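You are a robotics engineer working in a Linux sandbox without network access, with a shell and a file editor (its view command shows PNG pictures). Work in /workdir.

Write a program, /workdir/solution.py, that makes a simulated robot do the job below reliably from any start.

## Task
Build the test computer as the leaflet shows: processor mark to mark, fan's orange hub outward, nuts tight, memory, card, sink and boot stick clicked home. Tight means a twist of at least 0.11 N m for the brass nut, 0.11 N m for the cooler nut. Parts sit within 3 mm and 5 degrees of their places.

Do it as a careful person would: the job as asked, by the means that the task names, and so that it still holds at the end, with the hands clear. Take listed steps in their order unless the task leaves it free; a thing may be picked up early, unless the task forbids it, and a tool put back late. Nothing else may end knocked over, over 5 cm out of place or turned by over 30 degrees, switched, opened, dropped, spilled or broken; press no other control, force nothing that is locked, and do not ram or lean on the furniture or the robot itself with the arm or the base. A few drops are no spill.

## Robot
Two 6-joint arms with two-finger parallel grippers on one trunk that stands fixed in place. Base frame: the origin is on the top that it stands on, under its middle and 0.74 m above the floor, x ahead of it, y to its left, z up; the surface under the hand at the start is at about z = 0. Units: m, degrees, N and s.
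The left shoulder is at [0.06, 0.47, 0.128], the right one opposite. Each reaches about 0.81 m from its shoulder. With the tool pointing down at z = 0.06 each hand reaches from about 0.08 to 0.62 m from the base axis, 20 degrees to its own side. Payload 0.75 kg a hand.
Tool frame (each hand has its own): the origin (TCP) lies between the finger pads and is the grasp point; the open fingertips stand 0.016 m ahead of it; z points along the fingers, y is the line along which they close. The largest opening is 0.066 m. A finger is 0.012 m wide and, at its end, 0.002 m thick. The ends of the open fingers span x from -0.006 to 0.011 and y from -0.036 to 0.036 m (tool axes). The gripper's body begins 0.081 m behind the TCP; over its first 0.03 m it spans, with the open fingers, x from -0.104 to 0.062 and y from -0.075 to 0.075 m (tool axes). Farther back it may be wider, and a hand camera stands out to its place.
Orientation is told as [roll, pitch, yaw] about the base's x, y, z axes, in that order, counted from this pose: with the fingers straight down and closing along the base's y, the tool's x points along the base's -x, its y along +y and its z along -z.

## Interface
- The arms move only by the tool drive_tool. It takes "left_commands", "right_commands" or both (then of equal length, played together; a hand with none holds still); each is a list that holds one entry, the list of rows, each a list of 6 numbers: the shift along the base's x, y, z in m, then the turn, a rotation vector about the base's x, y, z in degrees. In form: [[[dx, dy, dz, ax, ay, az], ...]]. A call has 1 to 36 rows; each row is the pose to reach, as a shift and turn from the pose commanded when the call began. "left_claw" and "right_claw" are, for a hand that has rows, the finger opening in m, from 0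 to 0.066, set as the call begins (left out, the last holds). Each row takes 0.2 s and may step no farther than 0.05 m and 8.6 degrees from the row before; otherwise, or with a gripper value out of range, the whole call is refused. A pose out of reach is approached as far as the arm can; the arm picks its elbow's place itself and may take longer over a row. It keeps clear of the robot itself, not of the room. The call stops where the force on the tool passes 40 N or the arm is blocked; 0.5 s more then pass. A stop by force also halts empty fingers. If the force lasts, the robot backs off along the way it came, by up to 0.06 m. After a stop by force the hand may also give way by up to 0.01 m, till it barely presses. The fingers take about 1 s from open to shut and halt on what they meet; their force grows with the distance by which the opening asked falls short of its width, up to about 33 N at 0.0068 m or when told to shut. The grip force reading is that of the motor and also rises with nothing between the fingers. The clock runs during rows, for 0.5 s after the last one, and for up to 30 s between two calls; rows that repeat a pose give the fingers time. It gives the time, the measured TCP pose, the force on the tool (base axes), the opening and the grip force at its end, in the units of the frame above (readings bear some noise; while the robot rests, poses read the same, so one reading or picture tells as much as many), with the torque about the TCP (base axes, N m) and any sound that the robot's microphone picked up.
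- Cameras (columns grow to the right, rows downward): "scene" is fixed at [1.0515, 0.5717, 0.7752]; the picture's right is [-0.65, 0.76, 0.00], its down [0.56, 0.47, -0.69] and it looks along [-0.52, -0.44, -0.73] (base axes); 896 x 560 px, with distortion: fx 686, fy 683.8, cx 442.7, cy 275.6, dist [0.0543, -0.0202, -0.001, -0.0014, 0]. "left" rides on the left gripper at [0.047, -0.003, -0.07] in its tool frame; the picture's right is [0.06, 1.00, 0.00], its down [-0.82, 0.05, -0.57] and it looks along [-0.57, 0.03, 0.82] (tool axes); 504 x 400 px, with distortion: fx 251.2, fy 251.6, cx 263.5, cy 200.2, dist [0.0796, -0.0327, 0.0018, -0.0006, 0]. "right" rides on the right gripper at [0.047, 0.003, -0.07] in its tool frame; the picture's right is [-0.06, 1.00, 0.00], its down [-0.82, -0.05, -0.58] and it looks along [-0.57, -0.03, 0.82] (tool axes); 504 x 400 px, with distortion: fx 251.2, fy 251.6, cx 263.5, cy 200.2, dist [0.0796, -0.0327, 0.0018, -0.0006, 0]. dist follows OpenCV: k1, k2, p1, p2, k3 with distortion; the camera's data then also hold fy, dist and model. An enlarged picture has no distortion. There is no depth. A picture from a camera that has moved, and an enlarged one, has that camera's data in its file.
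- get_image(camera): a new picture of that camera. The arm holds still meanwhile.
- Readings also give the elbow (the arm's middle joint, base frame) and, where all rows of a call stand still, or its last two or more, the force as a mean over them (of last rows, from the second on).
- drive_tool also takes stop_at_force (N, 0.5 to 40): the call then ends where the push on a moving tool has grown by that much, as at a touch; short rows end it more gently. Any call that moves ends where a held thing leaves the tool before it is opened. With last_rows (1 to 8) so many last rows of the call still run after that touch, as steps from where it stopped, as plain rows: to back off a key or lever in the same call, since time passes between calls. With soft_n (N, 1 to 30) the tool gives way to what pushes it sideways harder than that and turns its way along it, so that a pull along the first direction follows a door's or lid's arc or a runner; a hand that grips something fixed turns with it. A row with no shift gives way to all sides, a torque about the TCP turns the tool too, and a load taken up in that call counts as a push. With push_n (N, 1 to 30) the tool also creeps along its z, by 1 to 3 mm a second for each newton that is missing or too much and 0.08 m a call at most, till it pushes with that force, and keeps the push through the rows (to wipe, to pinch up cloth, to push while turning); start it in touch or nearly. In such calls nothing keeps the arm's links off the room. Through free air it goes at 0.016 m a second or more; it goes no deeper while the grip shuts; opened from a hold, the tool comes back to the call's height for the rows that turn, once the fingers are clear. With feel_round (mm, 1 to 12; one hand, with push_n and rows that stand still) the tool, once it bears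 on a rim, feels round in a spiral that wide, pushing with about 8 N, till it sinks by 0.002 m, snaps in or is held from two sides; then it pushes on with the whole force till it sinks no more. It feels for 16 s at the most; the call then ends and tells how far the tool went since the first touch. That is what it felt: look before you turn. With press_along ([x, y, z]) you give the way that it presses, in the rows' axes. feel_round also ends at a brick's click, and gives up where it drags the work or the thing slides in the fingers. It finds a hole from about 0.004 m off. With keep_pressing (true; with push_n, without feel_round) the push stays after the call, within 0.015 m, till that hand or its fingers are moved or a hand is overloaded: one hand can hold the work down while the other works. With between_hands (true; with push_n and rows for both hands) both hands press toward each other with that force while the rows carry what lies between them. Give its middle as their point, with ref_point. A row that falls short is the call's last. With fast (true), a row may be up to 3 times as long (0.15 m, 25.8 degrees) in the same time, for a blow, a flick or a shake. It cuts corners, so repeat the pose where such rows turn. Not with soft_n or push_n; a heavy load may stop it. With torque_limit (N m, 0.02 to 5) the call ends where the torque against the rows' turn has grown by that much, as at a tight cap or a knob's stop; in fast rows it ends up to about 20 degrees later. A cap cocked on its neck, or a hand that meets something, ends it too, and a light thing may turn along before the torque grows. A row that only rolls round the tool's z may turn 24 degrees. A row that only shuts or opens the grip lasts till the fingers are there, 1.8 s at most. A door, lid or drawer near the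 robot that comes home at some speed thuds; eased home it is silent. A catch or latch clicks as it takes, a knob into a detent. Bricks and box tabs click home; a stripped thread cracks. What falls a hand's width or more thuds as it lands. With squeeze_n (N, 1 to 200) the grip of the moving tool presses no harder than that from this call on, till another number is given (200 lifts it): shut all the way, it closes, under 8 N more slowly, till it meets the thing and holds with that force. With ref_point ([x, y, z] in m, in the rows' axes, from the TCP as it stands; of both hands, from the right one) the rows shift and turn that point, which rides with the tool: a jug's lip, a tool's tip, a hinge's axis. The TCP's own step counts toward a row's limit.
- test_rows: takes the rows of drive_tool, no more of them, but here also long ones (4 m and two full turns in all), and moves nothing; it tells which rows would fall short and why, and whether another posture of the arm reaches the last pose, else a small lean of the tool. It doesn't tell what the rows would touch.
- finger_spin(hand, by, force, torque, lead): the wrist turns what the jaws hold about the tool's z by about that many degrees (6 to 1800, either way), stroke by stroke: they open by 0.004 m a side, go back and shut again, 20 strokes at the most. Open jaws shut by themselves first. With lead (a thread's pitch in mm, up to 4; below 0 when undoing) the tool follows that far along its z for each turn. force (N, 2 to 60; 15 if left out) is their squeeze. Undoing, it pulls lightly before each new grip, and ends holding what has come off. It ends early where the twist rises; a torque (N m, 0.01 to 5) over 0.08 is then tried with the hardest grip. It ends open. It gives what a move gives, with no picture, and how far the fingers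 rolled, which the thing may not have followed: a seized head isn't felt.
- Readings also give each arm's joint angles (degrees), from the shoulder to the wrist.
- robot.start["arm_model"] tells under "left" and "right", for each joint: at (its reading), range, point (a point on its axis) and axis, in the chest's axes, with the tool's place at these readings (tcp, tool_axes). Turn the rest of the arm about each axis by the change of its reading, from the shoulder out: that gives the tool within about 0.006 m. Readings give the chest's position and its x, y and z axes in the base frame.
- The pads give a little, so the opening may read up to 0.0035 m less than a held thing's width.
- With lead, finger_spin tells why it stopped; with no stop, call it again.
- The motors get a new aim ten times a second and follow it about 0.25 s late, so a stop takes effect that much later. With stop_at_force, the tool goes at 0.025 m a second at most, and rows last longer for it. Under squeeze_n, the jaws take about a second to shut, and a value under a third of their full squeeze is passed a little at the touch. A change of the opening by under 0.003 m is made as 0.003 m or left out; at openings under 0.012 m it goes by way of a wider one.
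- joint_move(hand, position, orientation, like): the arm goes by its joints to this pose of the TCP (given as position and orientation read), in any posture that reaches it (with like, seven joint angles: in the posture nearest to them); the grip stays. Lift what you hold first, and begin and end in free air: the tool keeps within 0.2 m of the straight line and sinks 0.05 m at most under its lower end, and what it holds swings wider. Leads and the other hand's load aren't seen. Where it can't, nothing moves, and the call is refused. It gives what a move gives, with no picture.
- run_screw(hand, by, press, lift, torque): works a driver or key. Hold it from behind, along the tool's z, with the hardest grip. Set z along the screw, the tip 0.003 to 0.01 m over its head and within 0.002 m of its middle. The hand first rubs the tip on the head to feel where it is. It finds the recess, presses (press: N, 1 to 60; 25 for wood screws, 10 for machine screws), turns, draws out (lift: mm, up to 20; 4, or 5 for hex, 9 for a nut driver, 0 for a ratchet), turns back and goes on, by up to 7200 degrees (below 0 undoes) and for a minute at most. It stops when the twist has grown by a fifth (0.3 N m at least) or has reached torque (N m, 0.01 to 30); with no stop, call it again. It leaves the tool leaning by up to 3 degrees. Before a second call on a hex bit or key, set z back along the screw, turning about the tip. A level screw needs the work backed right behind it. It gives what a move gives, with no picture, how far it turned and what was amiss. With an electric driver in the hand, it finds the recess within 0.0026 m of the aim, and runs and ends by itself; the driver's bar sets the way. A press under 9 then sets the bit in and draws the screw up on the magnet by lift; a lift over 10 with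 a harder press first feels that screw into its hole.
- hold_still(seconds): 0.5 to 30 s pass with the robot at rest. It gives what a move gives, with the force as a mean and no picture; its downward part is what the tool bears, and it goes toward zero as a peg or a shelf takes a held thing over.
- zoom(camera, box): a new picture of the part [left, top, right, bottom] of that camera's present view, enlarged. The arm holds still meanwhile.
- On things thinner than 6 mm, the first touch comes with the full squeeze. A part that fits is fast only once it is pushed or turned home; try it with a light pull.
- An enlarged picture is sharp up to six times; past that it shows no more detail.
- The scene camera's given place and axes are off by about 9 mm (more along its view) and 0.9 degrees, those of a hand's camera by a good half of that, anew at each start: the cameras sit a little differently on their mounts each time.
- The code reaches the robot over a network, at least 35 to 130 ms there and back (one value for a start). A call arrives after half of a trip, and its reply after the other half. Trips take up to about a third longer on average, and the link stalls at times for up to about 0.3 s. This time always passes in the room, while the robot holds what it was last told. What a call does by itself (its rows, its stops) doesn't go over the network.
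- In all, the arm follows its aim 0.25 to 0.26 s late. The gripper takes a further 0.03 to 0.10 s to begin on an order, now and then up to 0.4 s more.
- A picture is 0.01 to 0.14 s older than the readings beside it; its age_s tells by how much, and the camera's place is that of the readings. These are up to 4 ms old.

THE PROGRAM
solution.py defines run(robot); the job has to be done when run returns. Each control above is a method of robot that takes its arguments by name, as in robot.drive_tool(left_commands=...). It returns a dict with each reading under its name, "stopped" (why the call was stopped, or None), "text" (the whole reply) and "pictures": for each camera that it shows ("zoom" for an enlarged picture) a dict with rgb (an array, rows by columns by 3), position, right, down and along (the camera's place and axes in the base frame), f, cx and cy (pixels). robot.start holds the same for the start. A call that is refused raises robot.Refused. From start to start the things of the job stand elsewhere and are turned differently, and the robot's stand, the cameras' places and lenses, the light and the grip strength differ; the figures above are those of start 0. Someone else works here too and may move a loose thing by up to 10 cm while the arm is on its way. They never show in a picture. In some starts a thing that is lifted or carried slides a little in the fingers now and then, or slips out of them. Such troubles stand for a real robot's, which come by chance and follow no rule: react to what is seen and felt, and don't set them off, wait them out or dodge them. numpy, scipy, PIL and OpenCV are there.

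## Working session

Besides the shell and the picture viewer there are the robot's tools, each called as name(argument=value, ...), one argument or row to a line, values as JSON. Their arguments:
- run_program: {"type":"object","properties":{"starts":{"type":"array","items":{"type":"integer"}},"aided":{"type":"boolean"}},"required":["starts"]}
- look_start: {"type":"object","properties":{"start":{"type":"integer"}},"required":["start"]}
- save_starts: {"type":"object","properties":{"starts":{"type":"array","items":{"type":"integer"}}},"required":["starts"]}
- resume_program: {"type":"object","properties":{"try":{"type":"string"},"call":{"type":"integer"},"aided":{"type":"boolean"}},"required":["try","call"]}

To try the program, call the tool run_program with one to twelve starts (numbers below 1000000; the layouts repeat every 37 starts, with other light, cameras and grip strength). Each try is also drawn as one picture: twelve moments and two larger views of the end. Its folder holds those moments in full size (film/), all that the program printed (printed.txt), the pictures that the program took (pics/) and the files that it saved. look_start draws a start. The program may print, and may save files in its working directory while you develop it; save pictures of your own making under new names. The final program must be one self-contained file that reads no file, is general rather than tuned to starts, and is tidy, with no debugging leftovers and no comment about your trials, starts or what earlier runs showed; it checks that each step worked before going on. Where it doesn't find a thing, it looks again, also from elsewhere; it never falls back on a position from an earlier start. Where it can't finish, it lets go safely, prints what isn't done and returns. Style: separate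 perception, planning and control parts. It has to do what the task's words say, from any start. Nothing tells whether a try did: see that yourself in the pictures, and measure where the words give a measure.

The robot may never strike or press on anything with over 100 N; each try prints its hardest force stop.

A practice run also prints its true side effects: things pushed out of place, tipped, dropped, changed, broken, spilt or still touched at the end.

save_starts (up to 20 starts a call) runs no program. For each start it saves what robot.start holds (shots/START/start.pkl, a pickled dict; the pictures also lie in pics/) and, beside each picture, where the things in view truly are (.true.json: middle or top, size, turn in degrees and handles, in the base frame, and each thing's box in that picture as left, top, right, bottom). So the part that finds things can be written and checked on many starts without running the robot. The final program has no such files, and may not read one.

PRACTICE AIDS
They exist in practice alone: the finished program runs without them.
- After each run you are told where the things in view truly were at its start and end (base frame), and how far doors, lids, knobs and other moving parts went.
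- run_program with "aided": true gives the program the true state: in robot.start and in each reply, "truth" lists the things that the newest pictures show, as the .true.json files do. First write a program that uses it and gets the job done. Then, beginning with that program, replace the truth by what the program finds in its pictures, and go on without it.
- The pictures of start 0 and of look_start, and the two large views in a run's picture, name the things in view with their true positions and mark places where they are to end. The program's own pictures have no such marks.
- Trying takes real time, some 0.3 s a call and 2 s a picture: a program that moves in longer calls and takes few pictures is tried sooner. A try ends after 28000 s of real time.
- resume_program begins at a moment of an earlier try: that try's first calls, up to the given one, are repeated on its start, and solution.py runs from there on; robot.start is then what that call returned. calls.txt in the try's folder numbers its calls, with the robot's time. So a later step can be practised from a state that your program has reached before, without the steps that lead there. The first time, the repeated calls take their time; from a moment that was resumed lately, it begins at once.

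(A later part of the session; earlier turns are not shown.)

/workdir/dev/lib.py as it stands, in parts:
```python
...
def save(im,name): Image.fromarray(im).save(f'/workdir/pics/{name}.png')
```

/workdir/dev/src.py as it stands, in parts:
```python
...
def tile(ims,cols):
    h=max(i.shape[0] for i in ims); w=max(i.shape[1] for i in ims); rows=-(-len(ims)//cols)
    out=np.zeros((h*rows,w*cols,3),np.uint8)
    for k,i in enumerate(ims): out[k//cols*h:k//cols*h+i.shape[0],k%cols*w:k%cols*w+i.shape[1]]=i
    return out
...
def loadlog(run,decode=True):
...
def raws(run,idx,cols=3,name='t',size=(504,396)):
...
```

```bash
cd /workdir; cat dev/src.py | head -170; ls runs/018_start228 | head -20; ls runs/018_start228/pics | tail -30
```

```text
import glob,os,sys,time,pickle,json
for f in sorted(glob.glob('/workdir/src/*.py')): exec(compile(open(f).read(),f,'exec'))
from lib import load_pic, save
np.set_printoptions(precision=2,suppress=True,linewidth=190)
def start(n): return pickle.load(open(f'/workdir/shots/{n}/start.pkl','rb'))
def tile(ims,cols):
    h=max(i.shape[0] for i in ims); w=max(i.shape[1] for i in ims); rows=-(-len(ims)//cols)
    out=np.zeros((h*rows,w*cols,3),np.uint8)
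    for k,i in enumerate(ims): out[k//cols*h:k//cols*h+i.shape[0],k%cols*w:k%cols*w+i.shape[1]]=i
    return out
def draw(v,bodies,others=[],col=(255,0,255),im=None,spacing=5):
    im=v.rgb.copy() if im is None else im
    o=outline(v,bodies,others,spacing,limit=20000)
    for p in v.project(o.points)[0]: cv2.circle(im,(int(round(p[0]*16)),int(round(p[1]*16))),8,col,-1,cv2.LINE_AA,4)
    return im
def wire(v,bodies,col=(0,255,0),im=None):
    im=v.rgb.copy() if im is None else im
    for sh,T in bodies:
        for s in sh.solids:
            p,d=v.project(carry(T,s.corners*MM))
            if d.min()>.01: cv2.polylines(im,[cv2.convexHull((p*16).astype(np.int32))],True,col,1,cv2.LINE_AA,4)
    return im
DEBUG=False; NOTED=[]; EYES=[None]; OUT=[sys.stdout]; REC=[None]
def log(*a): print(*([f'[{REC[0].n} {REC[0].t:.0f}]'] if REC[0] else []),*[np.round(x,2) if isinstance(x,(float,np.floating)) else x for x in a],file=OUT[0],flush=True)
def note(kind,*a):
    """dev log: writes a line and, for fits, keeps an overlay"""
    if kind in('measure','fingers'):
        v,root,things,F,seen=a; cam=getattr(v.camera,'label','?'); k=len(NOTED); NOTED.append(1)
        log(f'   #{k} {cam} {getattr(root,"name","fingers")}: {"ok" if seen else "NO"} s={F.support:.2f} n={F.count} z={F.surprise:.1f}',np.round(F.step[:3]/MM,1),np.round(F.step[3:]/DEG,1))
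        if things and REC[0]:
            keep=v.pose; v.pose=inverse(F.change)@keep
            im=draw(v,[t.body for t in things],[(s,inverse(F.change)@T) for s,T in EYES[0].occluders(v,things)],spacing=6); v.pose=keep
            cv2.imwrite(f'ov/{k:03d}.jpg',im[...,::-1],[1,85])
    else: log(kind,*a)
class TimeUp(BaseException): pass
class Rec:
    cap=1e9
    def __init__(s,robot):
        s.r=robot; s.start=robot.start; s.Refused=robot.Refused; s.n=0; s.t=robot.start['t']; REC[0]=s; OUT[0]=open('log.txt','w'); os.makedirs('ov',exist_ok=True)
        s.f=open('log.pkl','wb'); pickle.dump(('start',{},robot.start),s.f); s.snap=None
    def __getattr__(s,n):
        def f(**k):
            if s.t>s.cap: raise TimeUp()
            S=s.snap() if s.snap and n=='zoom' else None
            r=getattr(s.r,n)(**k); s.n+=1; s.t=r.get('t',s.t); rr=dict(r); rr['pictures']={c:{**p,'rgb':cv2.imencode('.jpg',p['rgb'],[1,95])[1]} for c,p in (r.get('pictures') or {}).items()}; rr['snap']=S
            pickle.dump((n,k,rr),s.f); s.f.flush()
            if r.get('stopped'): log('   STOPPED',r['stopped'])
            extra=[l for l in r['text'].split('\n') if not l.startswith(('t:','left_','right_','chest','left joints','right joints'))]
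            if extra and n not in('zoom','get_image'): log('   TEXT',' | '.join(extra)[:300])
            return r
        return f
def loadlog(run,decode=True):
    L=[]
    with open(f'/workdir/runs/{run}/log.pkl','rb') as f:
        try:
            while 1: L.append(pickle.load(f))
        except EOFError: pass
    if len(L)==1: L=L[0]
    for n,k,r in L[1:]:
        for p in r['pictures'].values():
            if decode: p['rgb']=cv2.imdecode(p['rgb'],1)
    return L
def ovs(run,ks,cols=3,name='ov'):
    ims=[cv2.imread(f'/workdir/runs/{run}/ov/{k:03d}.jpg')[...,::-1] for k in ks]
    ims=[np.ascontiguousarray(i[:,130:-130] if i.shape[1]>600 else cv2.resize(i,(636,500),interpolation=cv2.INTER_CUBIC)) for i in ims]
    for i,k in zip(ims,ks): cv2.putText(i,str(k),(5,20),0,.7,(255,255,0),2)
    save(tile(ims,cols),name)
def label(w,eyes):
    w.scene.label='scene'; EYES[0]=eyes
    for h,a in w.arms.items(): a.camera.label=h
def dump(w,hands,name='state.pkl'):
    """picklable snapshot of the estimate"""
    idx={id(n):i for i,n in enumerate(w.estimate.nodes)}
    S=dict(cov=w.estimate.covariance.copy(),nodes=[{k:(idx.get(id(v)) if k=='parent' else v) for k,v in vars(n).items() if k in('parent','local','joints','offsets','known','moved','haunts')} for n in w.estimate.nodes],
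           hands={x.name:{k:v for k,v in vars(x).items() if k in('learnt','unsure','load','held_width','command','exact')} for x in hands.values()},open={h:a.opening for h,a in w.arms.items()},mount={h:a.mount for h,a in w.arms.items()})
    if name: pickle.dump(S,open(name,'wb'))
    return pickle.loads(pickle.dumps(S))
def restore(w,hands,S):
    w.estimate.covariance=S['cov'].copy()
    for n,d in zip(w.estimate.nodes,S['nodes']):
        for k,v in d.items(): setattr(n,k,(None if v is None else w.estimate.nodes[v]) if k=='parent' else v)
        if 'joints' in d: n.place(n.joints)
    for x in hands.values(): vars(x).update(S['hands'][x.name])
    for h,a in w.arms.items(): a.opening=S['open'][h]; a.mount=S.get('mount',{}).get(h,a.mount)

def from_truth(w,n):
    """dev only: put scattered parts where the saved truth has them"""
    T=json.load(open(f'/workdir/shots/{n%37}/pics/000_scene.true.json'))['things']; F=next(t for t in T if t['name']=='test frame')
    lay=inverse(at(F['centre'][0]*1e3,F['centre'][1]*1e3,0,F['yaw']-90))
    for nm,parts in(('cooler fan',[w.fan]),('tower cooler',[w.cooler]),('chipset sink',[w.sink]),('brass nut',w.brass_nuts),('cooler nut',w.cooler_nuts)):
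        for t,p in zip([t for t in T if t['name']==nm],parts):
            P=lay@at(t['centre'][0]*1e3,t['centre'][1]*1e3,t['foot_top_z'][0]*1e3,0 if 'nut' in nm else t['yaw']-90)
            if np.linalg.norm(P[:2,3]-p.local[:2,3])>.008 and nm!='tower cooler' or np.linalg.norm(P[:2,3]-p.local[:2,3])>.02: p.local=P; p.moved=True; w.estimate.loosen(p,spread((1.5,1.5,.3),(.3,.3,1)))
def begin(robot):
    """dev: wrap the robot"""
    robot=Rec(robot); n=int(os.getcwd().split('start')[-1])
    J=Job(robot,first_look(robot)); label(J.world,J.eyes); robot.snap=lambda:dump(J.world,J.skills.hands,None)
    return robot,n,J
def dd(a,b): return np.round(np.r_[difference(a,b)]/np.repeat([MM,DEG],3),1)

def sabotage(J,part,height,side=(0,0),tilt=(0,0)):
    """dev: let a part fall once, shortly after it is taken, to exercise the recovery"""
    S=J.skills; real=S.take; done=[]
    def take(p,stance):
        real(p,stance)
        if (p is part or p.name==part) and not done:
            done.append(1); hand=S.hands[stance.arm]
            T=shift(np.r_[side,height-30]*MM)@turn_about(np.r_[tilt,0]*DEG,p.middle)@hand.tool
            if height>30: hand.slide(raised((height-30)*MM)(hand.tool))
            hand.slide(T); log('DROP',p.name,dd(at(),p.pose))
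            hand.play([hand.command],hand.held_width+(0.012 if any(tilt) else 0.005)); hand.play([hand.command],0)
    S.take=take
def drive_steps(robot,n,J,steps,go_on=True):
    import traceback,resource
    try:
        try: J.survey()
        except Exception as e: log('FAILED survey',traceback.format_exc()[-900:]); print('survey',repr(e)); return
        for i in steps:
            log('=====',i,J.steps[i].title)
            try: J.carry_out(J.steps[i])
            except Exception as e:
                log('FAILED',traceback.format_exc()[-900:]); print(i,repr(e))
                try: J.finish()
                except Exception: log('FAILED finish',traceback.format_exc()[-700:]); return
                if i==0: return
        log('===== end'); J.finish()
    except TimeUp: log('TIME UP'); print('time up')
    finally: log('RSS',resource.getrusage(0).ru_maxrss//1024,'cpu',time.process_time())

def offline(run,i=None,decode=False):
    """dev: a Job in the state of a logged zoom call"""
    L=loadlog(run,decode) if isinstance(run,str) else run
    class R: start=L[0][2]
    J=Job(R,R.start); label(J.world,J.eyes)
    if i is not None:
        while L[i][2].get('snap') is None: i+=1
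        restore(J.world,J.skills.hands,L[i][2]['snap'])
    return L,J,J.world
def logged_view(L,w,i):
    n,k,r=L[i]; p=dict(r['pictures']['zoom'])
    if p['rgb'].ndim<3: p['rgb']=cv2.imdecode(p['rgb'],1)
    return View(p,w.scene if k['camera']=='scene' else w.arms[k['camera']].camera)
def raws(run,idx,cols=3,name='t',size=(504,396)):
    L=loadlog(run,False) if isinstance(run,str) else run; ims=[]
    for i in idx:
        p=L[i][2]['pictures'].get('zoom')
        if p is None: continue
        im=cv2.imdecode(p['rgb'],1)
        if im.shape[1]>600: im=im[:,90:-90]
        im=cv2.resize(im,size); cv2.putText(im,str(i),(5,20),0,.7,(255,255,0),2); ims.append(im)
    save(tile(ims,cols),name)
calls.txt
film
film.png
log.pkl
log.txt
ov
pics
printed.txt
solution.py
320_zoom.json
320_zoom.png
325_zoom.json
325_zoom.png
330_zoom.json
330_zoom.png
335_zoom.json
335_zoom.png
336_zoom.json
336_zoom.png
338_zoom.json
338_zoom.png
339_zoom.json
339_zoom.png
359_zoom.json
359_zoom.png
360_zoom.json
360_zoom.png
363_zoom.json
363_zoom.png
364_zoom.json
364_zoom.png
383_zoom.json
383_zoom.png
384_zoom.json
384_zoom.png
407_zoom.json
407_zoom.png
408_zoom.json
408_zoom.png
```

```bash
cd /workdir; cat > /tmp/a.py <<'E'
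from src import *
L=loadlog('018_start228',False)
idx=[i for i,(n,k,r) in enumerate(L) if n=='zoom' and i>295]
print([(i,L[i][1]['camera']) for i in idx])
raws(L,[i for i in idx if i in (301,302,322,323,345,346,368,369)],2,size=(760,560))
E
./py /tmp/a.py; grep -n "MEMORY" src/b_*.py | cut -c1-260
```

```text
[(298, 'right'), (299, 'scene'), (301, 'right'), (302, 'scene'), (322, 'right'), (323, 'scene'), (325, 'right'), (326, 'scene'), (345, 'right'), (346, 'scene'), (368, 'right'), (369, 'scene')]
src/b_models.py:56:MEMORY_SLOTS = tuple((21, -104.2 + 9 * index) for index in range(4))
src/b_models.py:109:    for index, centre in enumerate(MEMORY_SLOTS):
src/b_parts.py:160:MEMORY = Kind(memory(), [Pinch(Y, 6.6, grid((0, -15, 15, -30, 30, -50, 52), [0], (29, 34)), 100)],
```

View /workdir/pics/t.png

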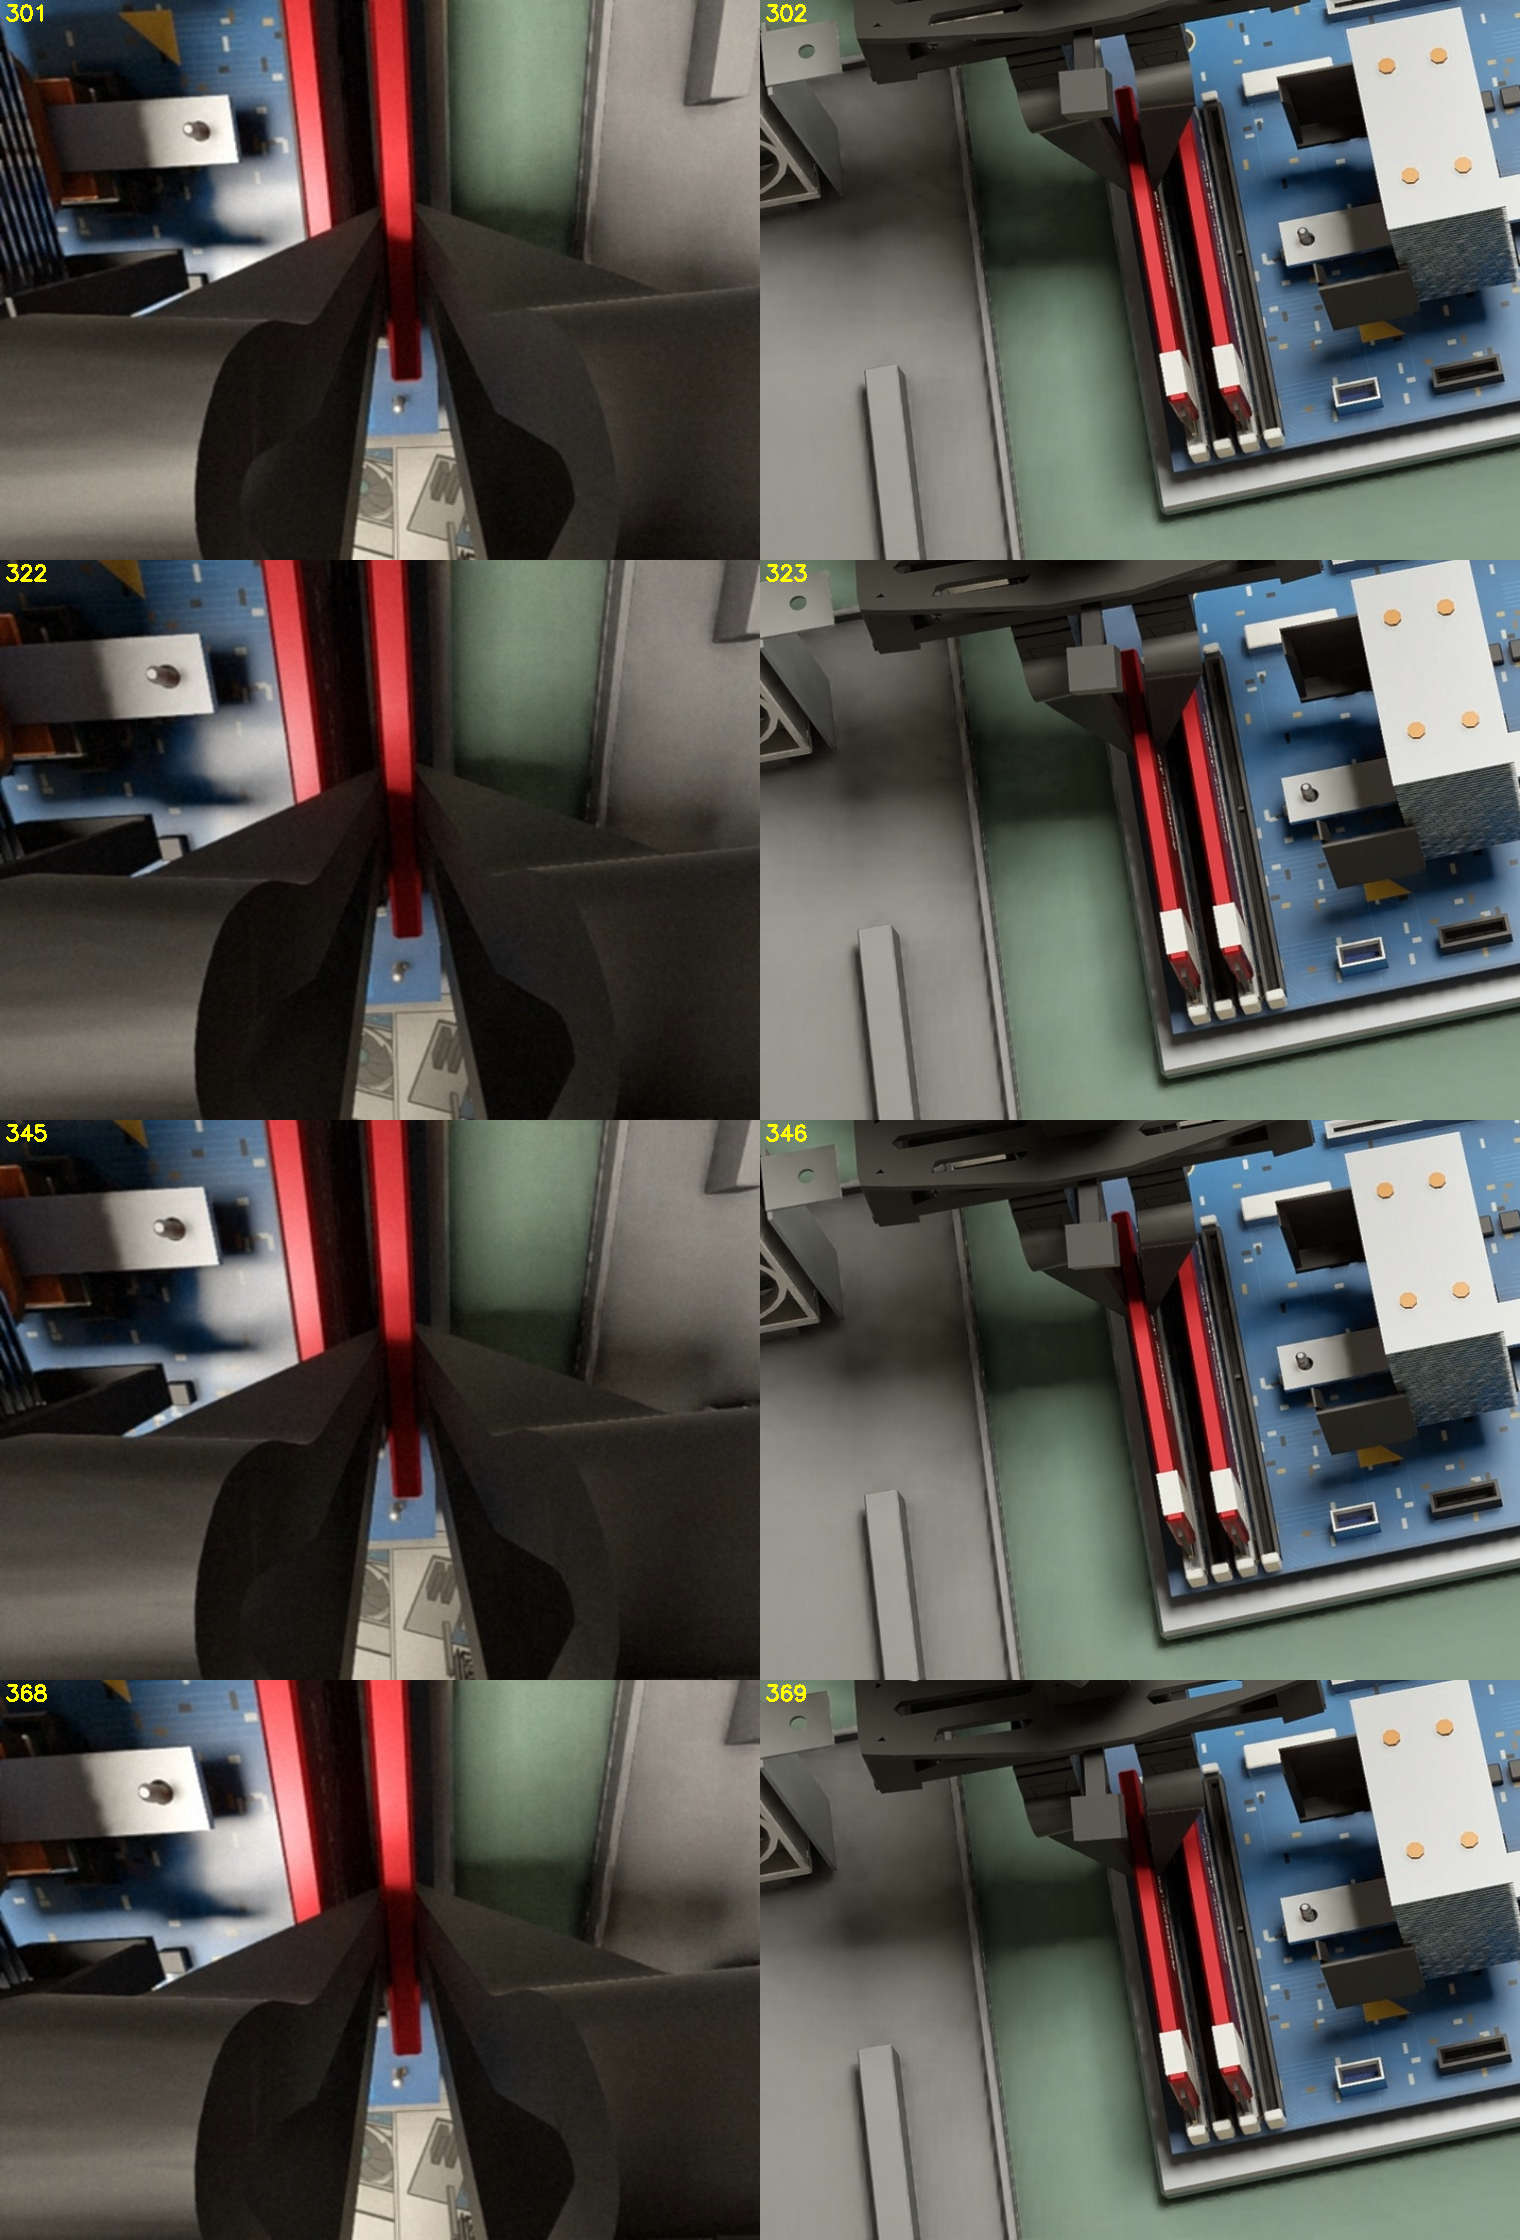

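```bash
cd /workdir; cat > /tmp/a.py <<'E'
from src import *
L=loadlog('018_start228',False)
ims=[]
for i in (302,323,346,369):
    im=cv2.imdecode(L[i][2]['pictures']['zoom']['rgb'],1)
    c=im[320:480,420:600]; ims.append(cv2.resize(c,None,fx=4,fy=4,interpolation=cv2.INTER_CUBIC))
save(tile(ims,2),'t')
E
./py /tmp/a.py; sed -n 100,135p src/b_models.py | cut -c1-200; grep -n -A14 "^def memory" src/b_*.py | cut -c1-200;  sed -n 158,163p src/b_parts.py
```

```text
    solids += [box(about(-28, 4), about(11 * index, 4), (0, 4.4), (70, 70, 72)) for index in range(-3, 4)]
    solids += [rod((12 + 11 * index, 82), 3.2, (0, 7.8), STEEL, sides=12) for index in range(-3, 4)]
    solids += brackets((20, 0), (22.25, 22.25), (11.3, 11.3), 3, 4.7, BLACK)
    solids += brackets((79, 45), (14.4, 20.4), (6.5, 12.5), 2.2, 5, WHITE)
    solids += pocket((-80, 20), (3.85, 47.7), (0, 9.3), 2.9, 1.2, WHITE)
    solids += pocket((83, -45.5), (4.3, 8.3), (0, 11.3), 1.8, 0.9, (150, 155, 170), (30, 40, 120))
    solids += pocket((83, -5), (4.1, 12.5), (0, 10.1), 2.2, 0.9, BLACK)
    for centre in COOLER_STUDS:
        solids += [rod(centre, 4.45, (0, 15), BLACK), stud(*centre, 15, 25.3)]
    for index, centre in enumerate(MEMORY_SLOTS):
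        solids += pocket(centre, (69.5, 3.6), (0, 7.2), 2.65, 1.1, BLACK if index % 2 else WHITE)
        solids += [box(about(centre[0] + end, 1.8), about(centre[1], 2.9), (0, 11), WHITE) for end in (-71.2, 71.2)]
    return Shape(solids)


def nut(colour):
    return Shape([rod((0, 0), 7.87, (2.9, 12.9), colour, sides=24), rod((0, 0), 4.5, (0, 2.9), colour, exact=False),
                  spot(0, 0, 2.1, 12.9, tuple(0.35 * np.array(colour)))])


def coin():
    return Shape([rod((0, 10), 10, (-1.6, 1.6), STEEL, axis=0, sides=32)])


def sink():
    fins = [box((-12, 12), about(y, 0.68), (2, 17), BRASS) for y in np.linspace(-17.35, 17.35, 10)]
    return Shape(fins + [box((-12, 12), (-18, 18), (0, 2), BRASS)])


def processor():
    return Shape([box(about(0, 18.8), about(0, 18.8), (0, 1.25), GREEN),
                  box(about(0, 16.45), about(0, 16.45), (1.25, 4.65), PALE),
                  patch([(15.9, -15.9), (3, -15.9), (15.9, -3)], 4.65, YELLOW)])


def contact_frame():
src/b_models.py:160:def memory():
src/b_models.py-161-    return Shape([bevelled((-63.1, 63.1), (-3.3, 3.3), (9, 40), RED, 0.95), box((-66.5, 66.5), (-0.8, 0.8), (0, 31), BLACK),
src/b_models.py-162-                  box((44, 60.2), (-3.5, 3.5), (9, 40.2), WHITE)])
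src/b_models.py-163-
src/b_models.py-164-
src/b_models.py-165-def card():
src/b_models.py-166-    solids = [box((0.9, 30), (-80, 90.2), (12.2, 105.1), WHITE), box((-0.8, 0.8), (-80.2, 91.5), (8, 105.3), BLACK),
src/b_models.py-167-              box((-0.8, 0.8), (-44.5, 44.5), (0, 8), BRASS, False), box((-2, 29), (96.2, 97.2), (4.9, 112), GREY),
src/b_models.py-168-              box((3.1, 24.7), (97.2, 122), (110.4, 112), STEEL), spot(14, 111, 2.9, 112, SLATE)]
src/b_models.py-169-    for y in (-37.1, 46.9):
src/b_models.py-170-        solids += [rod((y, 58.9), 38.3, (29.9, 30.02), BLACK, 0, 32), rod((y, 58.9), 10, (29.9, 30.05), TEAL, 0, 12, False)]
src/b_models.py-171-    return Shape(solids)
src/b_models.py-172-
src/b_models.py-173-
src/b_models.py-174-def boot_stick():
           [Pinch(Y, 25, grid((-35, 0, 35), [0], (75, 5)) + grid((-35, 35), [0], [40]))],
           mouth=45, let_go=10, twins=turns(2), same=turns(4, Y, (0, 0, 40)), weight=1, aside=(0, -6, 0), stands=True)
MEMORY = Kind(memory(), [Pinch(Y, 6.6, grid((0, -15, 15, -30, 30, -50, 52), [0], (29, 34)), 100)],
              [Pinch(Y, 6.6, grid((0, -25, 25, -52, 52), [0], (30, 17))), Pinch(Z, 40, grid((0, -20, 20, -40, 40), [0], [20]))],
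              mouth=4.5, snug=0.7, twins=turns(2), clicks=True, weight=0.3)
CARD_TAB = Pinch(Z, 1.6, grid([14], [111], [111.2]))
```

View /workdir/pics/t.png

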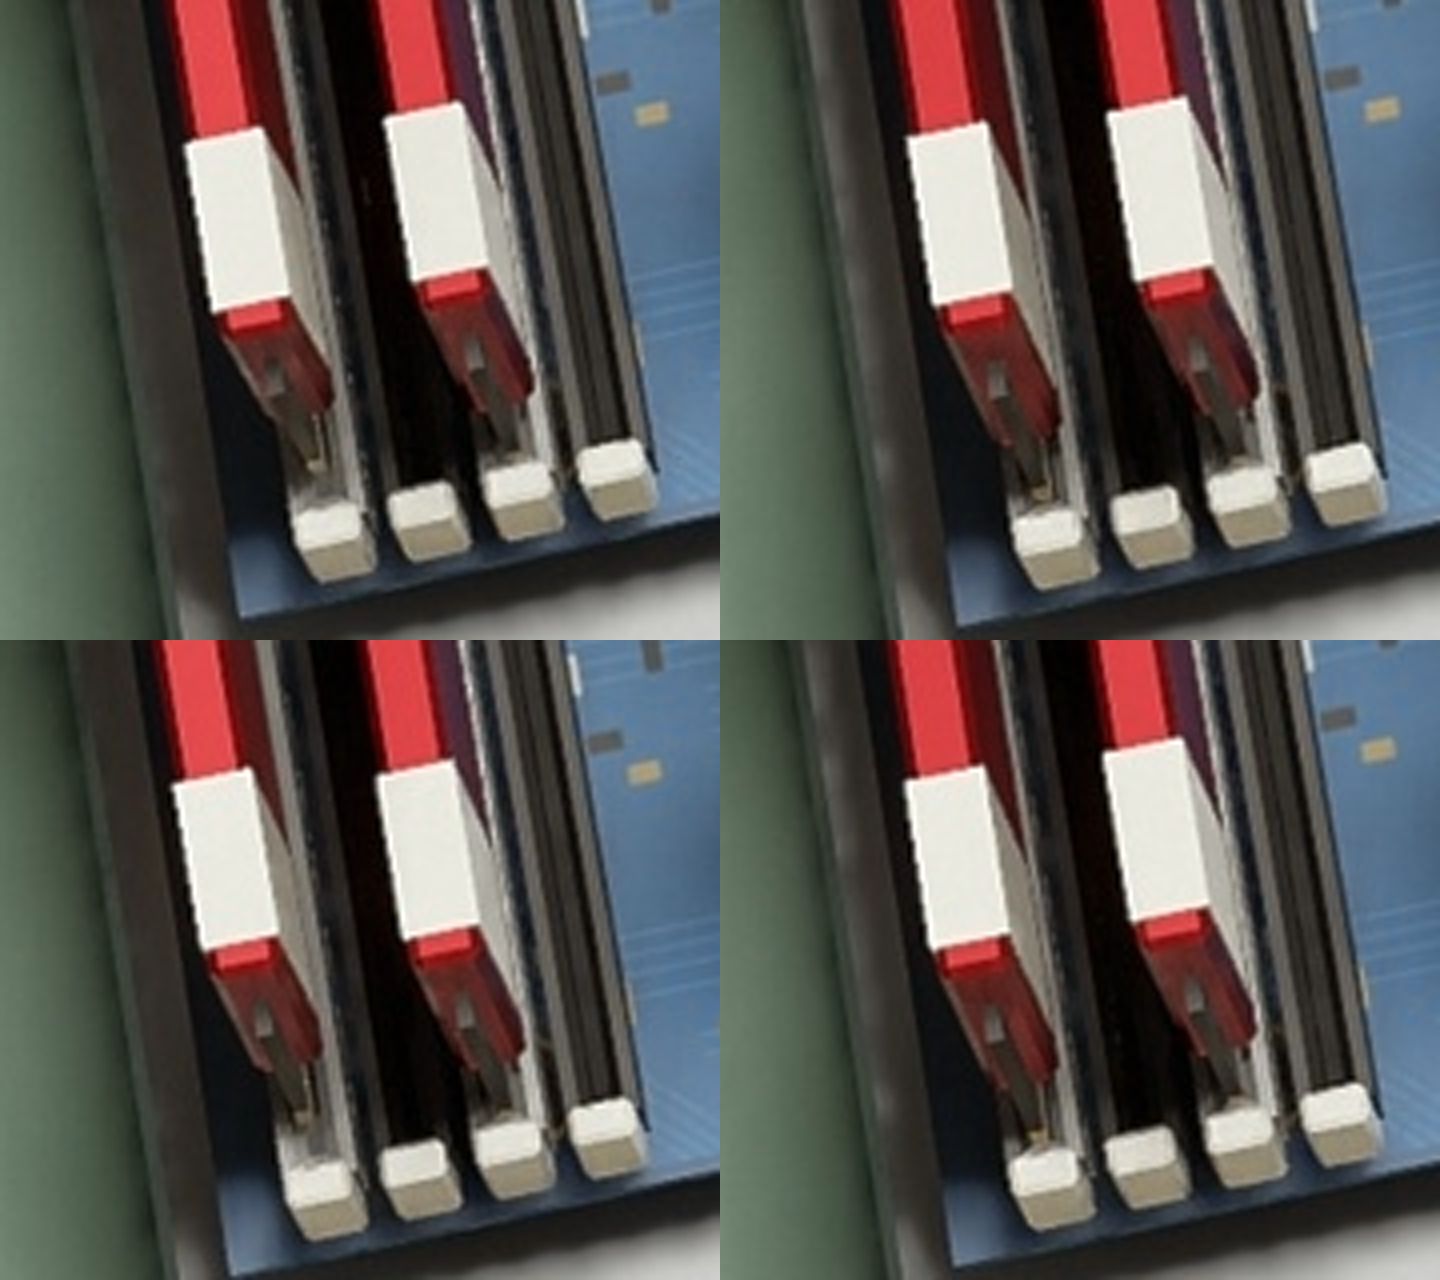

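```bash
cd /workdir; sed -n 1,470p src/g_planning.py
```

```text
# ======================================================================================
# Planning: which hand takes a part how, and by which way the arm goes
# ======================================================================================

USABLE_STRETCH = 0.597
TAKING, LEAVING = 3 * MM, 2.5 * MM
BOARD_SPOTS = ((-54, 25, 0), (-54, -5, 0), (-54, 55, 0), (-54, 80, 0), (60, 12, 0), (-10, -66, 0), (-15, 60, 0))
PEDESTALS = ((5, 101.8, 31), (-12, 101.8, 31), (22, 101.8, 31))
PULLS = np.array([[-30, -21, 0], [-31, 17, 0]]) * MM
ASIDE_XS, ASIDE_YS = (-230, -175, -60, 40), (170, 300, 400, 500)
PLATE_SPOTS = ((-25, 125, 12), (-70, 135, 12), (-20, 105, 12))


class Trouble(Exception):
    """A step didn't work out."""


class NoRoute(Trouble):
    """No grasp brings a part from where it is to its seat."""


def posture_cost(arm, tools):
    """How awkward tool poses are for an arm; infinite where it can't take them."""
    joints, stretch = arm.joints_for(tools)
    cost = 0.09 / np.maximum(FULL_STRETCH + 0.005 - stretch, 0.001) + 0.5 * (joints[..., 3] / (90 * DEG)) ** 2
    cost += (np.maximum(38 * DEG - joints[..., 4], 0) / (12 * DEG)) ** 2 + 0.3 * (joints[..., 5] / (150 * DEG)) ** 4
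    return np.where((stretch < USABLE_STRETCH) & ((joints > JOINT_LOW) & (joints < JOINT_HIGH)).all(axis=-1), cost, np.inf)


def lean_cost(tools):
    """Hands and cameras that look straight down work best."""
    sight = 0.82 * tools[..., 2, 2] - 0.57 * tools[..., 2, 0]
    lean, slant = (np.arccos(np.clip(-cosine, -1, 1)) for cosine in (tools[..., 2, 2], sight))
    return (lean / (30 * DEG)) ** 2 + 0.5 * (slant / (60 * DEG)) ** 2


def closeness_cost(bodies, obstacles, least, ample):
    free = gap(skin(bodies), obstacles, ample)
    if free < max(0.5 * least - 1.2 * MM, -0.2 * MM):
        return np.inf
    return 2 * ((ample - free) / (ample - least)) ** 2 + 2 * max(least - free, 0) / MM


def hand_cost(tool, opening, obstacles, leeway=0.0):
    """How cramped a hand is among obstacles, if the fingertips want some more leeway; infinite where it touches one."""
    bodies = hand_bodies(tool, opening)
    cost = closeness_cost(bodies[2:], obstacles, 2 * MM, 12 * MM)
    return cost if cost == np.inf else cost + 0.5 * closeness_cost(bodies[:2], obstacles, 0.3 * MM + leeway, 2.5 * MM + leeway)


def repeat_cost(arm, tools):
    """Tool poses like those that an arm has tried in vain are shunned, the more so the oftener it has."""
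    count = sum((np.linalg.norm(tools[..., :3, 3] - tried[:3, 3], axis=-1) < 8 * MM)
                & (np.abs(tools[..., :3, 1] @ tried[:3, 1]) > 0.94) for tried in arm.tried)
    return np.maximum(2 * count - 1, 0) ** 2


def link_cost(arm, tool, obstacles):
    """How close an arm's links come to the obstacles other than the first, which is the table."""
    return closeness_cost(list(zip(LINKS, arm.links_at(arm.joints_for(tool)[0]))), obstacles[1:], 10 * MM, 30 * MM)


@dataclass
class Stance:
    """An arm with a grasp on a part that stands at a place."""
    arm: Arm
    grasp: np.ndarray
    width: float
    place: np.ndarray
    cost: float

    @property
    def tool(self):
        return self.place @ self.grasp


def roomy_opening(world, part, stance, tools=None):
    """A comfortable opening for fingers in a stance, or as near to it as the things round them allow."""
    obstacles = world.obstacles([part]) + [(part.shape, stance.place)]
    for margin in np.array([7, 5.5, 4]) * MM:
        opening = opened(stance.width, margin + 2.5 * MM)
        hands = [body for tool in ([stance.tool] if tools is None else tools)
                 for height in (0, 0.012) for body in hand_bodies(raised(height)(tool), opening)]
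        if gap(skin(hands), obstacles, MM) > 0.15 * MM:
            return opened(stance.width, margin)
    return opened(stance.width, TAKING)


def pivot_cost(kind, places, tools):
    """How hard a part's weight tries to swing it about the line between the pads."""
    lever = places[..., :3, :3] @ kind.middle + places[..., :3, 3] - tools[..., :3, :3] @ PAD - tools[..., :3, 3]
    return (kind.weight * (np.cross(lever, Z) * tools[..., :3, 1]).sum(axis=-1) / 0.03) ** 2


class Access:
    """What each of some grasps costs one arm, at the best of some places of the part and through moves from there."""

    def __init__(self, arm, kind, grasps, places, moves, obstacles, margin):
        self.arm, self.kind, self.grasps, self.places = arm, kind, grasps, np.array(places)
        self.obstacles, self.margin, self.known = obstacles, margin, {}
        self.tools = np.array([[move(place) @ grasps.tools for move in moves] for place in places])
        self.rough = posture_cost(arm, self.tools).max(axis=1) + lean_cost(self.tools[:, 0])
        self.rough += pivot_cost(kind, self.places[:, None], self.tools[:, 0]) + grasps.costs / 2
        self.rough += repeat_cost(arm, self.tools[:, 0])
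        self.leeway = 1.6 * MM if kind.screws and margin == TAKING else 0.0

    @property
    def least(self):
        return self.rough.min(axis=0)

    def only(self, place):
        result = copy(self)
        result.places, result.tools, result.rough = (each[[place]] for each in (self.places, self.tools, self.rough))
        return result

    def crowding(self, place, index):
        tools = self.tools[place, :, index]
        key = fingerprint(tools[0])
            opening = opened(self.grasps.widths[index], self.margin)
            cost = 0.0 if self.grasps.free(index, self.kind.shape) else np.inf
            for tool in tools:
                cost = cost if cost == np.inf else max(cost, hand_cost(tool, opening, self.obstacles, self.leeway))
            if cost < np.inf:
                shut = hand_bodies(tools[0], self.grasps.widths[index])[:2]
                cost = max(cost, 0.5 * closeness_cost(shut, self.obstacles, 0.3 * MM, 2.5 * MM))
                cost += link_cost(self.arm, tools[0], self.obstacles)
            self.known[key] = cost

    def stance(self, index):
        best, cost = 0, np.inf
        for place in np.argsort(self.rough[:, index]):
            if self.rough[place, index] >= cost:
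                break
            total = self.rough[place, index] + self.crowding(place, index)
            if total < cost:
                best, cost = place, total
        return Stance(self.arm, self.grasps.tools[index], self.grasps.widths[index], self.places[best], cost)


class Anyhow:
    """Stands in for an Access where an arm only holds a part for a while, so that its grasp has to suit no place."""

    def __init__(self, arm, kind, obstacles):
        self.arm, self.kind, self.grasps, self.obstacles = arm, kind, kind.grasps, obstacles
        self.least = kind.grasps.costs / 2

    def stance(self, index):
        cost = self.least[index] if self.grasps.free(index, self.kind.shape) else np.inf
        return Stance(self.arm, self.grasps.tools[index], self.grasps.widths[index], None, cost)


@dataclass
class Route:
    """A part's way to its seat: stances for taking and leaving it in turn. Hands may meet in the air."""
    stances: list
    extra: float = 0.0
    in_air: bool = False

    @property
    def cost(self):
        return sum(stance.cost for stance in self.stances) + self.extra


NO_ROUTE = Route([], 60.0)


def cheaper(*routes):
    return min(routes, key=lambda route: route.cost)


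def direct_route(take, leave, best):
    """One grasp that serves at both ends, if that beats the best route so far."""
    first = take.least
    bounds = first + leave.least
    for rank, index in enumerate(np.argsort(bounds)):
        if bounds[index] >= best.cost * (0.92 - rank / 1500 if best.stances else 1):
            break
        end = leave.stance(index)
        if end.cost + first[index] < best.cost:
            best = cheaper(best, Route([take.stance(index), end]))
    return best


def set_down_route(take, drop, lift, leave, best, extra=3.0):
    """The part is set down at one of the places that drop and lift share, and taken anew."""
    second = (lift.rough + leave.least).min(axis=1)
    bounds = (take.least + drop.rough).min(axis=1) + second + extra
    for rank, place in enumerate(np.argsort(bounds)[:30]):
        if bounds[place] >= (0.85 - 0.02 * rank * bool(best.stances)) * best.cost:
            break
        there = direct_route(take, drop.only(place), Route([], best.cost - second[place] - extra))
        if there.stances:
            onward = direct_route(lift.only(place), leave, Route([], best.cost - there.cost - extra))
            if onward.stances:
                best = Route(there.stances + onward.stances, extra)
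    return best


def backed(tool, distance):
    return tool @ shift(-Z * distance)


def clash_cost(shape, giving, taking):
    """How close two hands come to each other as one takes a part over and the other draws back."""
    cost = 0.0
    for backs in ((0, 0), (0, 0.018), (0.018, 0), (0, 0.04), (0.04, 0)):
        first, second = (hand_bodies(backed(stance.grasp, back), opened(stance.width, margin))
                         for stance, back, margin in zip((giving, taking), backs, (LEAVING, TAKING)))
        if gap(skin(first + second, 2), [(shape, at())], MM) < MM:
            return np.inf
        cost = max(cost, closeness_cost(first[2:], second, 7 * MM, 20 * MM) + closeness_cost(first[:2], second, 3 * MM, 10 * MM))
        if cost == np.inf:
            break
    return cost


def meeting(world, kind, giving, taking, obstacles):
    """Stances of the two hands at the best place in the air for passing a part."""
    across = unit(giving.grasp[:3, 2] - taking.grasp[:3, 2])
    middle = (giving.grasp[:3, 3] + taking.grasp[:3, 3]) / 2
    ahead = -Y * giving.arm.side
    lined = Rotation.align_vectors([ahead], [across])[0].as_matrix()
    turns = [rot(Z * yaw * DEG) @ rot(X * tip * DEG) @ rot(ahead * roll * DEG) @ lined
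             for yaw, tip, roll in product((-20, 0, 20), (-25, 0, 25), range(0, 360, 20))]
    spots = list(product((0.34, 0.42), (-0.08, 0, 0.08), (0.23, 0.29)))
    places = world.stand.pose @ np.array([shift(spot) @ pose(turn) @ shift(-middle) for spot in spots for turn in turns])
    costs = np.zeros((2, len(places)))
    for cost, stance in zip(costs, (giving, taking)):
        tools = places @ stance.grasp
        cost += np.maximum(posture_cost(stance.arm, tools), posture_cost(stance.arm, backed(tools, 0.05)))
        cost += 0.05 * lean_cost(tools) + pivot_cost(kind, places, tools)
    for index in np.argsort(costs.sum(axis=0))[:25]:
        if costs[:, index].sum() == np.inf:
            break
        pair = [Stance(stance.arm, stance.grasp, stance.width, places[index], cost)
                for stance, cost in zip((giving, taking), costs[:, index])]
        left, right = (stance.arm.bodies(stance.arm.joints_for(stance.tool)[0]) for stance in pair)
        moving = skin(left + right + [(kind.shape, places[index])], 3)
        if min(gap(moving, obstacles, 0.03), gap(skin(left[-2:], 2), right, 0.03), gap(skin(right[-2:], 2), left, 0.03)) >= 0.03:
            return pair
    return None


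def air_route(world, take, leave, best, extra=3.0):
    """The part passes from one hand to the other in the air."""
    def apart(point):
        ends = [access.grasps.tools[:, :3] @ np.r_[point, 1] for access in (take, leave)]
        return np.linalg.norm(ends[0][:, None] - ends[1][None], axis=2)

    palms = apart(-0.1 * Z)
    crossed = np.abs(take.grasps.tools[:, :3, 1] @ leave.grasps.tools[:, :3, 1].T) < 0.2
    crossed &= take.grasps.tools[:, :3, 2] @ leave.grasps.tools[:, :3, 2].T < -0.5
    extras = extra + (np.maximum(0.16 - palms, 0) / 0.03) ** 2
    extras = np.where((palms > 0.1) & (crossed | (apart(PAD) > 0.009)), extras, np.inf)
    least, stances, effort = (take.least, leave.least), ({}, {}), 0
    bounds = least[0][:, None] + least[1][None] + extras + 3
    while bounds.min() < best.cost - 0.5 and effort < (400 if best.stances else 1500):
        pair = np.unravel_index(bounds.argmin(), bounds.shape)
        fresh = [side for side in (0, 1) if pair[side] not in stances[side]]
        if fresh:
            side, index = fresh[0], pair[fresh[0]]
            stances[side][index] = (take, leave)[side].stance(index)
            (bounds, bounds.T)[side][index] += stances[side][index].cost - least[side][index]
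            effort += 0.2
            continue
        bounds[pair], giving, taking = np.inf, stances[0][pair[0]], stances[1][pair[1]]
        route = Route([giving, taking], extras[pair] + clash_cost(take.kind.shape, giving, taking), True)
        effort += 1
        if route.cost + 3 < best.cost - 0.5:
            meet = meeting(world, take.kind, giving, taking, leave.obstacles)
            effort += 15
            if meet:
                route.stances[1:1] = meet
                best = cheaper(best, route)
    return best


def relay_route(world, take, leave):
    """The other hand holds the part for a while, so that the first one can take it anew."""
    helper = Anyhow(world.other(take.arm), take.kind, leave.obstacles)
    for _ in range(4):
        onward = air_route(world, helper, leave, NO_ROUTE)
        if not onward.stances:
            break
        unlike = np.abs(helper.grasps.tools - onward.stances[0].grasp)
        chosen = copy(helper)
        chosen.least = np.where(unlike.max(axis=(1, 2)) == 0, helper.least, np.inf)
        there = air_route(world, take, chosen, NO_ROUTE)
        if there.stances:
            return Route(there.stances + onward.stances[1:], there.extra + onward.extra, True)
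        helper.least = np.where((unlike[:, :3, 3].max(axis=1) < 6 * MM) & (unlike.max(axis=(1, 2)) < 0.4), np.inf, helper.least)
    return NO_ROUTE


def stands_firm(relief, shape, place):
    """Whether a shape is borne on all sides of its middle, even if it is set down a little off."""
    foot = shape.skin[shape.skin[:, 2] < 0.3 * MM] @ place[:3, :3].T
    reaches = foot @ np.array([rot(Z * turn * DEG)[0] for turn in range(0, 360, 30)]).T
    borne = [relief.under(place[:3, 3] + foot + 3 * MM * slip) > place[2, 3] - MM for slip in (X, -X, Y, -Y)]
    return all(each.any() and reaches[each].max(axis=0).min() > 3.5 * MM for each in borne)


def parking_places(world, part, obstacles):
    """Free places on the board and on the frame's plate where a part may stand for a while; for the card, on its end."""
    if part.kind is CARD:
        on_end = pose(rot(X * 90 * DEG), -Z * part.shape.low[1]) @ shift(-part.kind.middle * [1, 0, 1])
        places = [at(x, y, TRAY_FLOOR, yaw) @ on_end for x, y, yaw in product((-20, 30, 80), (-260, -320, -380), range(0, 360, 30))]
        return [place for place in places if gap(carry(place, part.shape.skin) + 9 * MM * Z, obstacles, 8 * MM) >= 8 * MM]
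    bases = [world.frame.pose @ at(*spot) for spot in PLATE_SPOTS]
    if world.board.parent is world.frame:
        spots = BOARD_SPOTS + (PEDESTALS if part.shape.high[2] < 0.02 else ())
        spots += tuple(product((-45, -10, 55), (-66, -35, 20, 50, 68), [0])) if part.kind.screws else ()
        bases += [world.board.pose @ at(*spot) for spot in spots]
    if world.cooler.parent is world.board and part.kind.screws:
        bases.append(world.cooler.pose @ at(z=106.1))
    places = [base @ at(yaw=yaw) for base in bases for yaw in np.arange(0, 360 / len(part.kind.alike), 15)]
    points, relief = part.shape.skin[::len(part.shape.skin) // 500 + 1], Relief(obstacles, BENCH_LOW, BENCH_HIGH)
    return [place for place in places if gap(carry(place, points) + 2.5 * MM * Z, obstacles, 2.4 * MM) >= 2.4 * MM
            and stands_firm(relief, part.shape, place)]


def held_grasp(world, part):
    return Grasps(inverse(part.local)[None], np.array([world.holder(part).opening + MM]), np.zeros(1), {0: True})


def takings(world, part, grasps, obstacles):
    """Each arm's access to a part where it lies. The fingers may cant one that has play in its holder."""
    cants = (0, -part.kind.play, part.kind.play) if part.kind.play and not part.moved else (0,)
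    places = [part.pose @ turn_about(Y * cant * DEG, 3.5 * MM * Z) for cant in cants]
    takes = [Access(arm, part.kind, grasps, places, [raised(0), raised(0.03)], obstacles, TAKING) for arm in world.arms.values()]
    for take in takes:
        take.rough[1:] += 2
    return takes


def plan_route(world, part, seat):
    """The easiest way to bring a part from where it lies, or from the hand that has it, to its seat."""
    kind, obstacles, holder = part.kind, world.obstacles(world.family(part)), world.holder(part)
    parking = cache(lambda: parking_places(world, part, obstacles) if kind.stands or kind is CARD else [])

    def leaving(arm, grasps):
        moves = [raised(kind.let_go * MM), raised((kind.mouth + 10) * MM)]
        return Access(arm, kind, grasps, [seat.pose @ turn for turn in kind.alike], moves, obstacles, LEAVING)

    def better(best, takes):
        for take in takes:
            best = direct_route(take, leaves[take.arm] if take.grasps is kind.grasps else leaving(take.arm, take.grasps), best)
        for take, leave in sorted(product(takes, leaves.values()), key=lambda pair: pair[0].least.min() + pair[1].least.min()):
            least = take.least.min() + leave.least.min()
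            if least + 7 < best.cost and parking():
                drop = Access(take.arm, kind, take.grasps, parking(), [raised(0)], obstacles, LEAVING)
                lift = Access(leave.arm, kind, leave.grasps, parking(), [raised(0)], obstacles, TAKING)
                best = set_down_route(take, drop, lift, leave, best)
            if take.arm is not leave.arm and least + 9 < best.cost:
                best = air_route(world, take, leave, best, 6.0 if kind.stands else 3.0)
        return best

    leaves = {arm: leaving(arm, kind.grasps) for arm in world.arms.values()}
    if holder:
        takes = [Access(holder, kind, held_grasp(world, part), [part.pose], [raised(0)], [], 0)]
        takes[0].rough[:] = 0
    else:
        takes = takings(world, part, kind.grasps, obstacles)
    best = better(NO_ROUTE, takes)
    lying = not holder and part.moved and best.cost > 25 and kind.lying_grasps(part.pose)
    if lying:
        takes = takings(world, part, lying, obstacles) + takes
        best = better(best, takes[:2])
    for take in takes:
        if best.cost > 45 and take.least.min() + leaves[take.arm].least.min() < 30:
            best = cheaper(best, relay_route(world, take, leaves[take.arm]))
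    if not best.stances:
        raise NoRoute(f"no way to bring the {part.name} to its place")
    return best


def plan_stroke(world, nut, seat):
    """The best long clockwise stroke about a seated nut: the stance where it starts, and its angle."""
    step, count = 7.5, 48
    every, obstacles = nut.kind.grasps, world.obstacles([nut])
    chosen = (every.tools[:, 1, 1] > 0.999) & (every.costs < 0.5)
    grasps = Grasps(every.tools[chosen], every.widths[chosen], every.costs[chosen])
    places = [seat.pose @ at(yaw=-step * index) for index in range(count)]
    runs = (np.arange(count)[:, None] + np.arange(25)) % count

    def best_run(costs, jumps):
        worst = np.maximum.accumulate(np.maximum(costs[runs[:, 1:]], costs[:, None]) + jumps[runs[:, :-1]], axis=1)
        scores = worst + 330 / (step * np.arange(1, 25))
        first, length = np.unravel_index(scores.argmin(), scores.shape)
        return scores.min(), first, step * (length + 1) * DEG

    options = []
    for arm in world.arms.values():
        access = Access(arm, nut.kind, grasps, places, [raised(0)], obstacles, LEAVING)
        joints = arm.joints_for(access.tools[:, 0])[0]
        jumps = np.where(np.abs(np.roll(joints, -1, axis=0) - joints).max(axis=2) > 25 * DEG, np.inf, 0)
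        options += [(best_run(access.rough[:, index], jumps[:, index])[0], access, index, jumps[:, index])
                    for index in range(len(grasps.tools))]
    best, angle = Stance(None, None, 0, None, np.inf), 0
    for bound, access, index, jumps in sorted(options, key=lambda option: option[0]):
        if bound >= best.cost:
            break
        costs = [cost + access.crowding(place, index) if cost < best.cost else np.inf
                 for place, cost in enumerate(access.rough[:, index])]
        score, first, length = best_run(np.array(costs), jumps)
        if score < best.cost:
            best, angle = Stance(access.arm, grasps.tools[index], grasps.widths[index], places[first], score), length
    if best.arm is None:
        raise Trouble(f"no room to turn the {nut.name}")
    return best, angle


def best_stance(accesses):
    best = Stance(None, None, 0, None, np.inf)
    for access in accesses:
        bounds = access.least
        for index in np.argsort(bounds):
            if bounds[index] >= best.cost:
                break
            best = min(best, access.stance(index), key=lambda stance: stance.cost)
    if best.arm is None:
        raise Trouble("no room for the hand")
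    return best


def stance_at(world, tools, width, place, moves, obstacles, margin):
    """The best of some tool poses, given relative to a place, for either arm."""
    grasps = Grasps(np.array(tools), np.full(len(tools), width), np.zeros(len(tools)), dict.fromkeys(range(len(tools)), True))
    weightless = replace(COIN, weight=0)
    return best_stance(Access(arm, weightless, grasps, [place], moves, obstacles, margin) for arm in world.arms.values())


def hand_axes(leans):
    """Orientations of a hand that closes along a level line."""
    return [rot(Z * yaw * DEG) @ rot(Y * lean * DEG) @ DOWN for yaw, lean in product(range(0, 360, 15), leans)]


def plan_press(world, part):
    """The stance in which the tips of the shut fingers touch the top of a seated part."""
    crown = np.r_[np.array(part.kind.crown) * MM, 0]
    crown[2] = part.shape.top_near(crown[:2])
    tools = [pose(axes, crown - (TIP @ axes.T)[(TIP @ axes[2]).argmin()]) for axes in hand_axes(np.arange(-45, 46, 10))]
    return stance_at(world, tools, 0, part.pose, [raised(-2 * MM), raised(0.02)], world.obstacles([part]), 0)


def plan_drag(world):
    """How to pull the frame a little nearer to the arms by a standoff: a stance and the move, or None."""
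    x, y = carry(inverse(world.stand.pose), world.frame.pose[:3, 3])[:2]
    if x < 0.43:
        return None
    obstacles = world.obstacles([world.frame]) + [(Shape(world.frame.shape.solids[1:3]), world.frame.pose)]
    for index in (0, 1) if y > 0.015 else (1, 0):
        standoff, move = np.array(STANDOFFS[index]) * MM, PULLS[index] * min((x - 0.41) / 0.033, 1)
        tools = [pose(axes, np.r_[standoff, 0.0205] - axes @ PAD) for axes in hand_axes(np.arange(-40, 41, 10))]
        with suppress(Trouble):
            return stance_at(world, tools, 8.5 * MM, world.frame.pose, [raised(0), partial(np.dot, shift(move))],
                             obstacles, 2 * TAKING), move
    return None


@dataclass
class Swing:
    """A way to turn a part that lies flat about one of its edges: the tool's poses, and the part's before and after."""
    arm: Arm
    tools: np.ndarray
    before: np.ndarray
    after: np.ndarray
    cost: float
```

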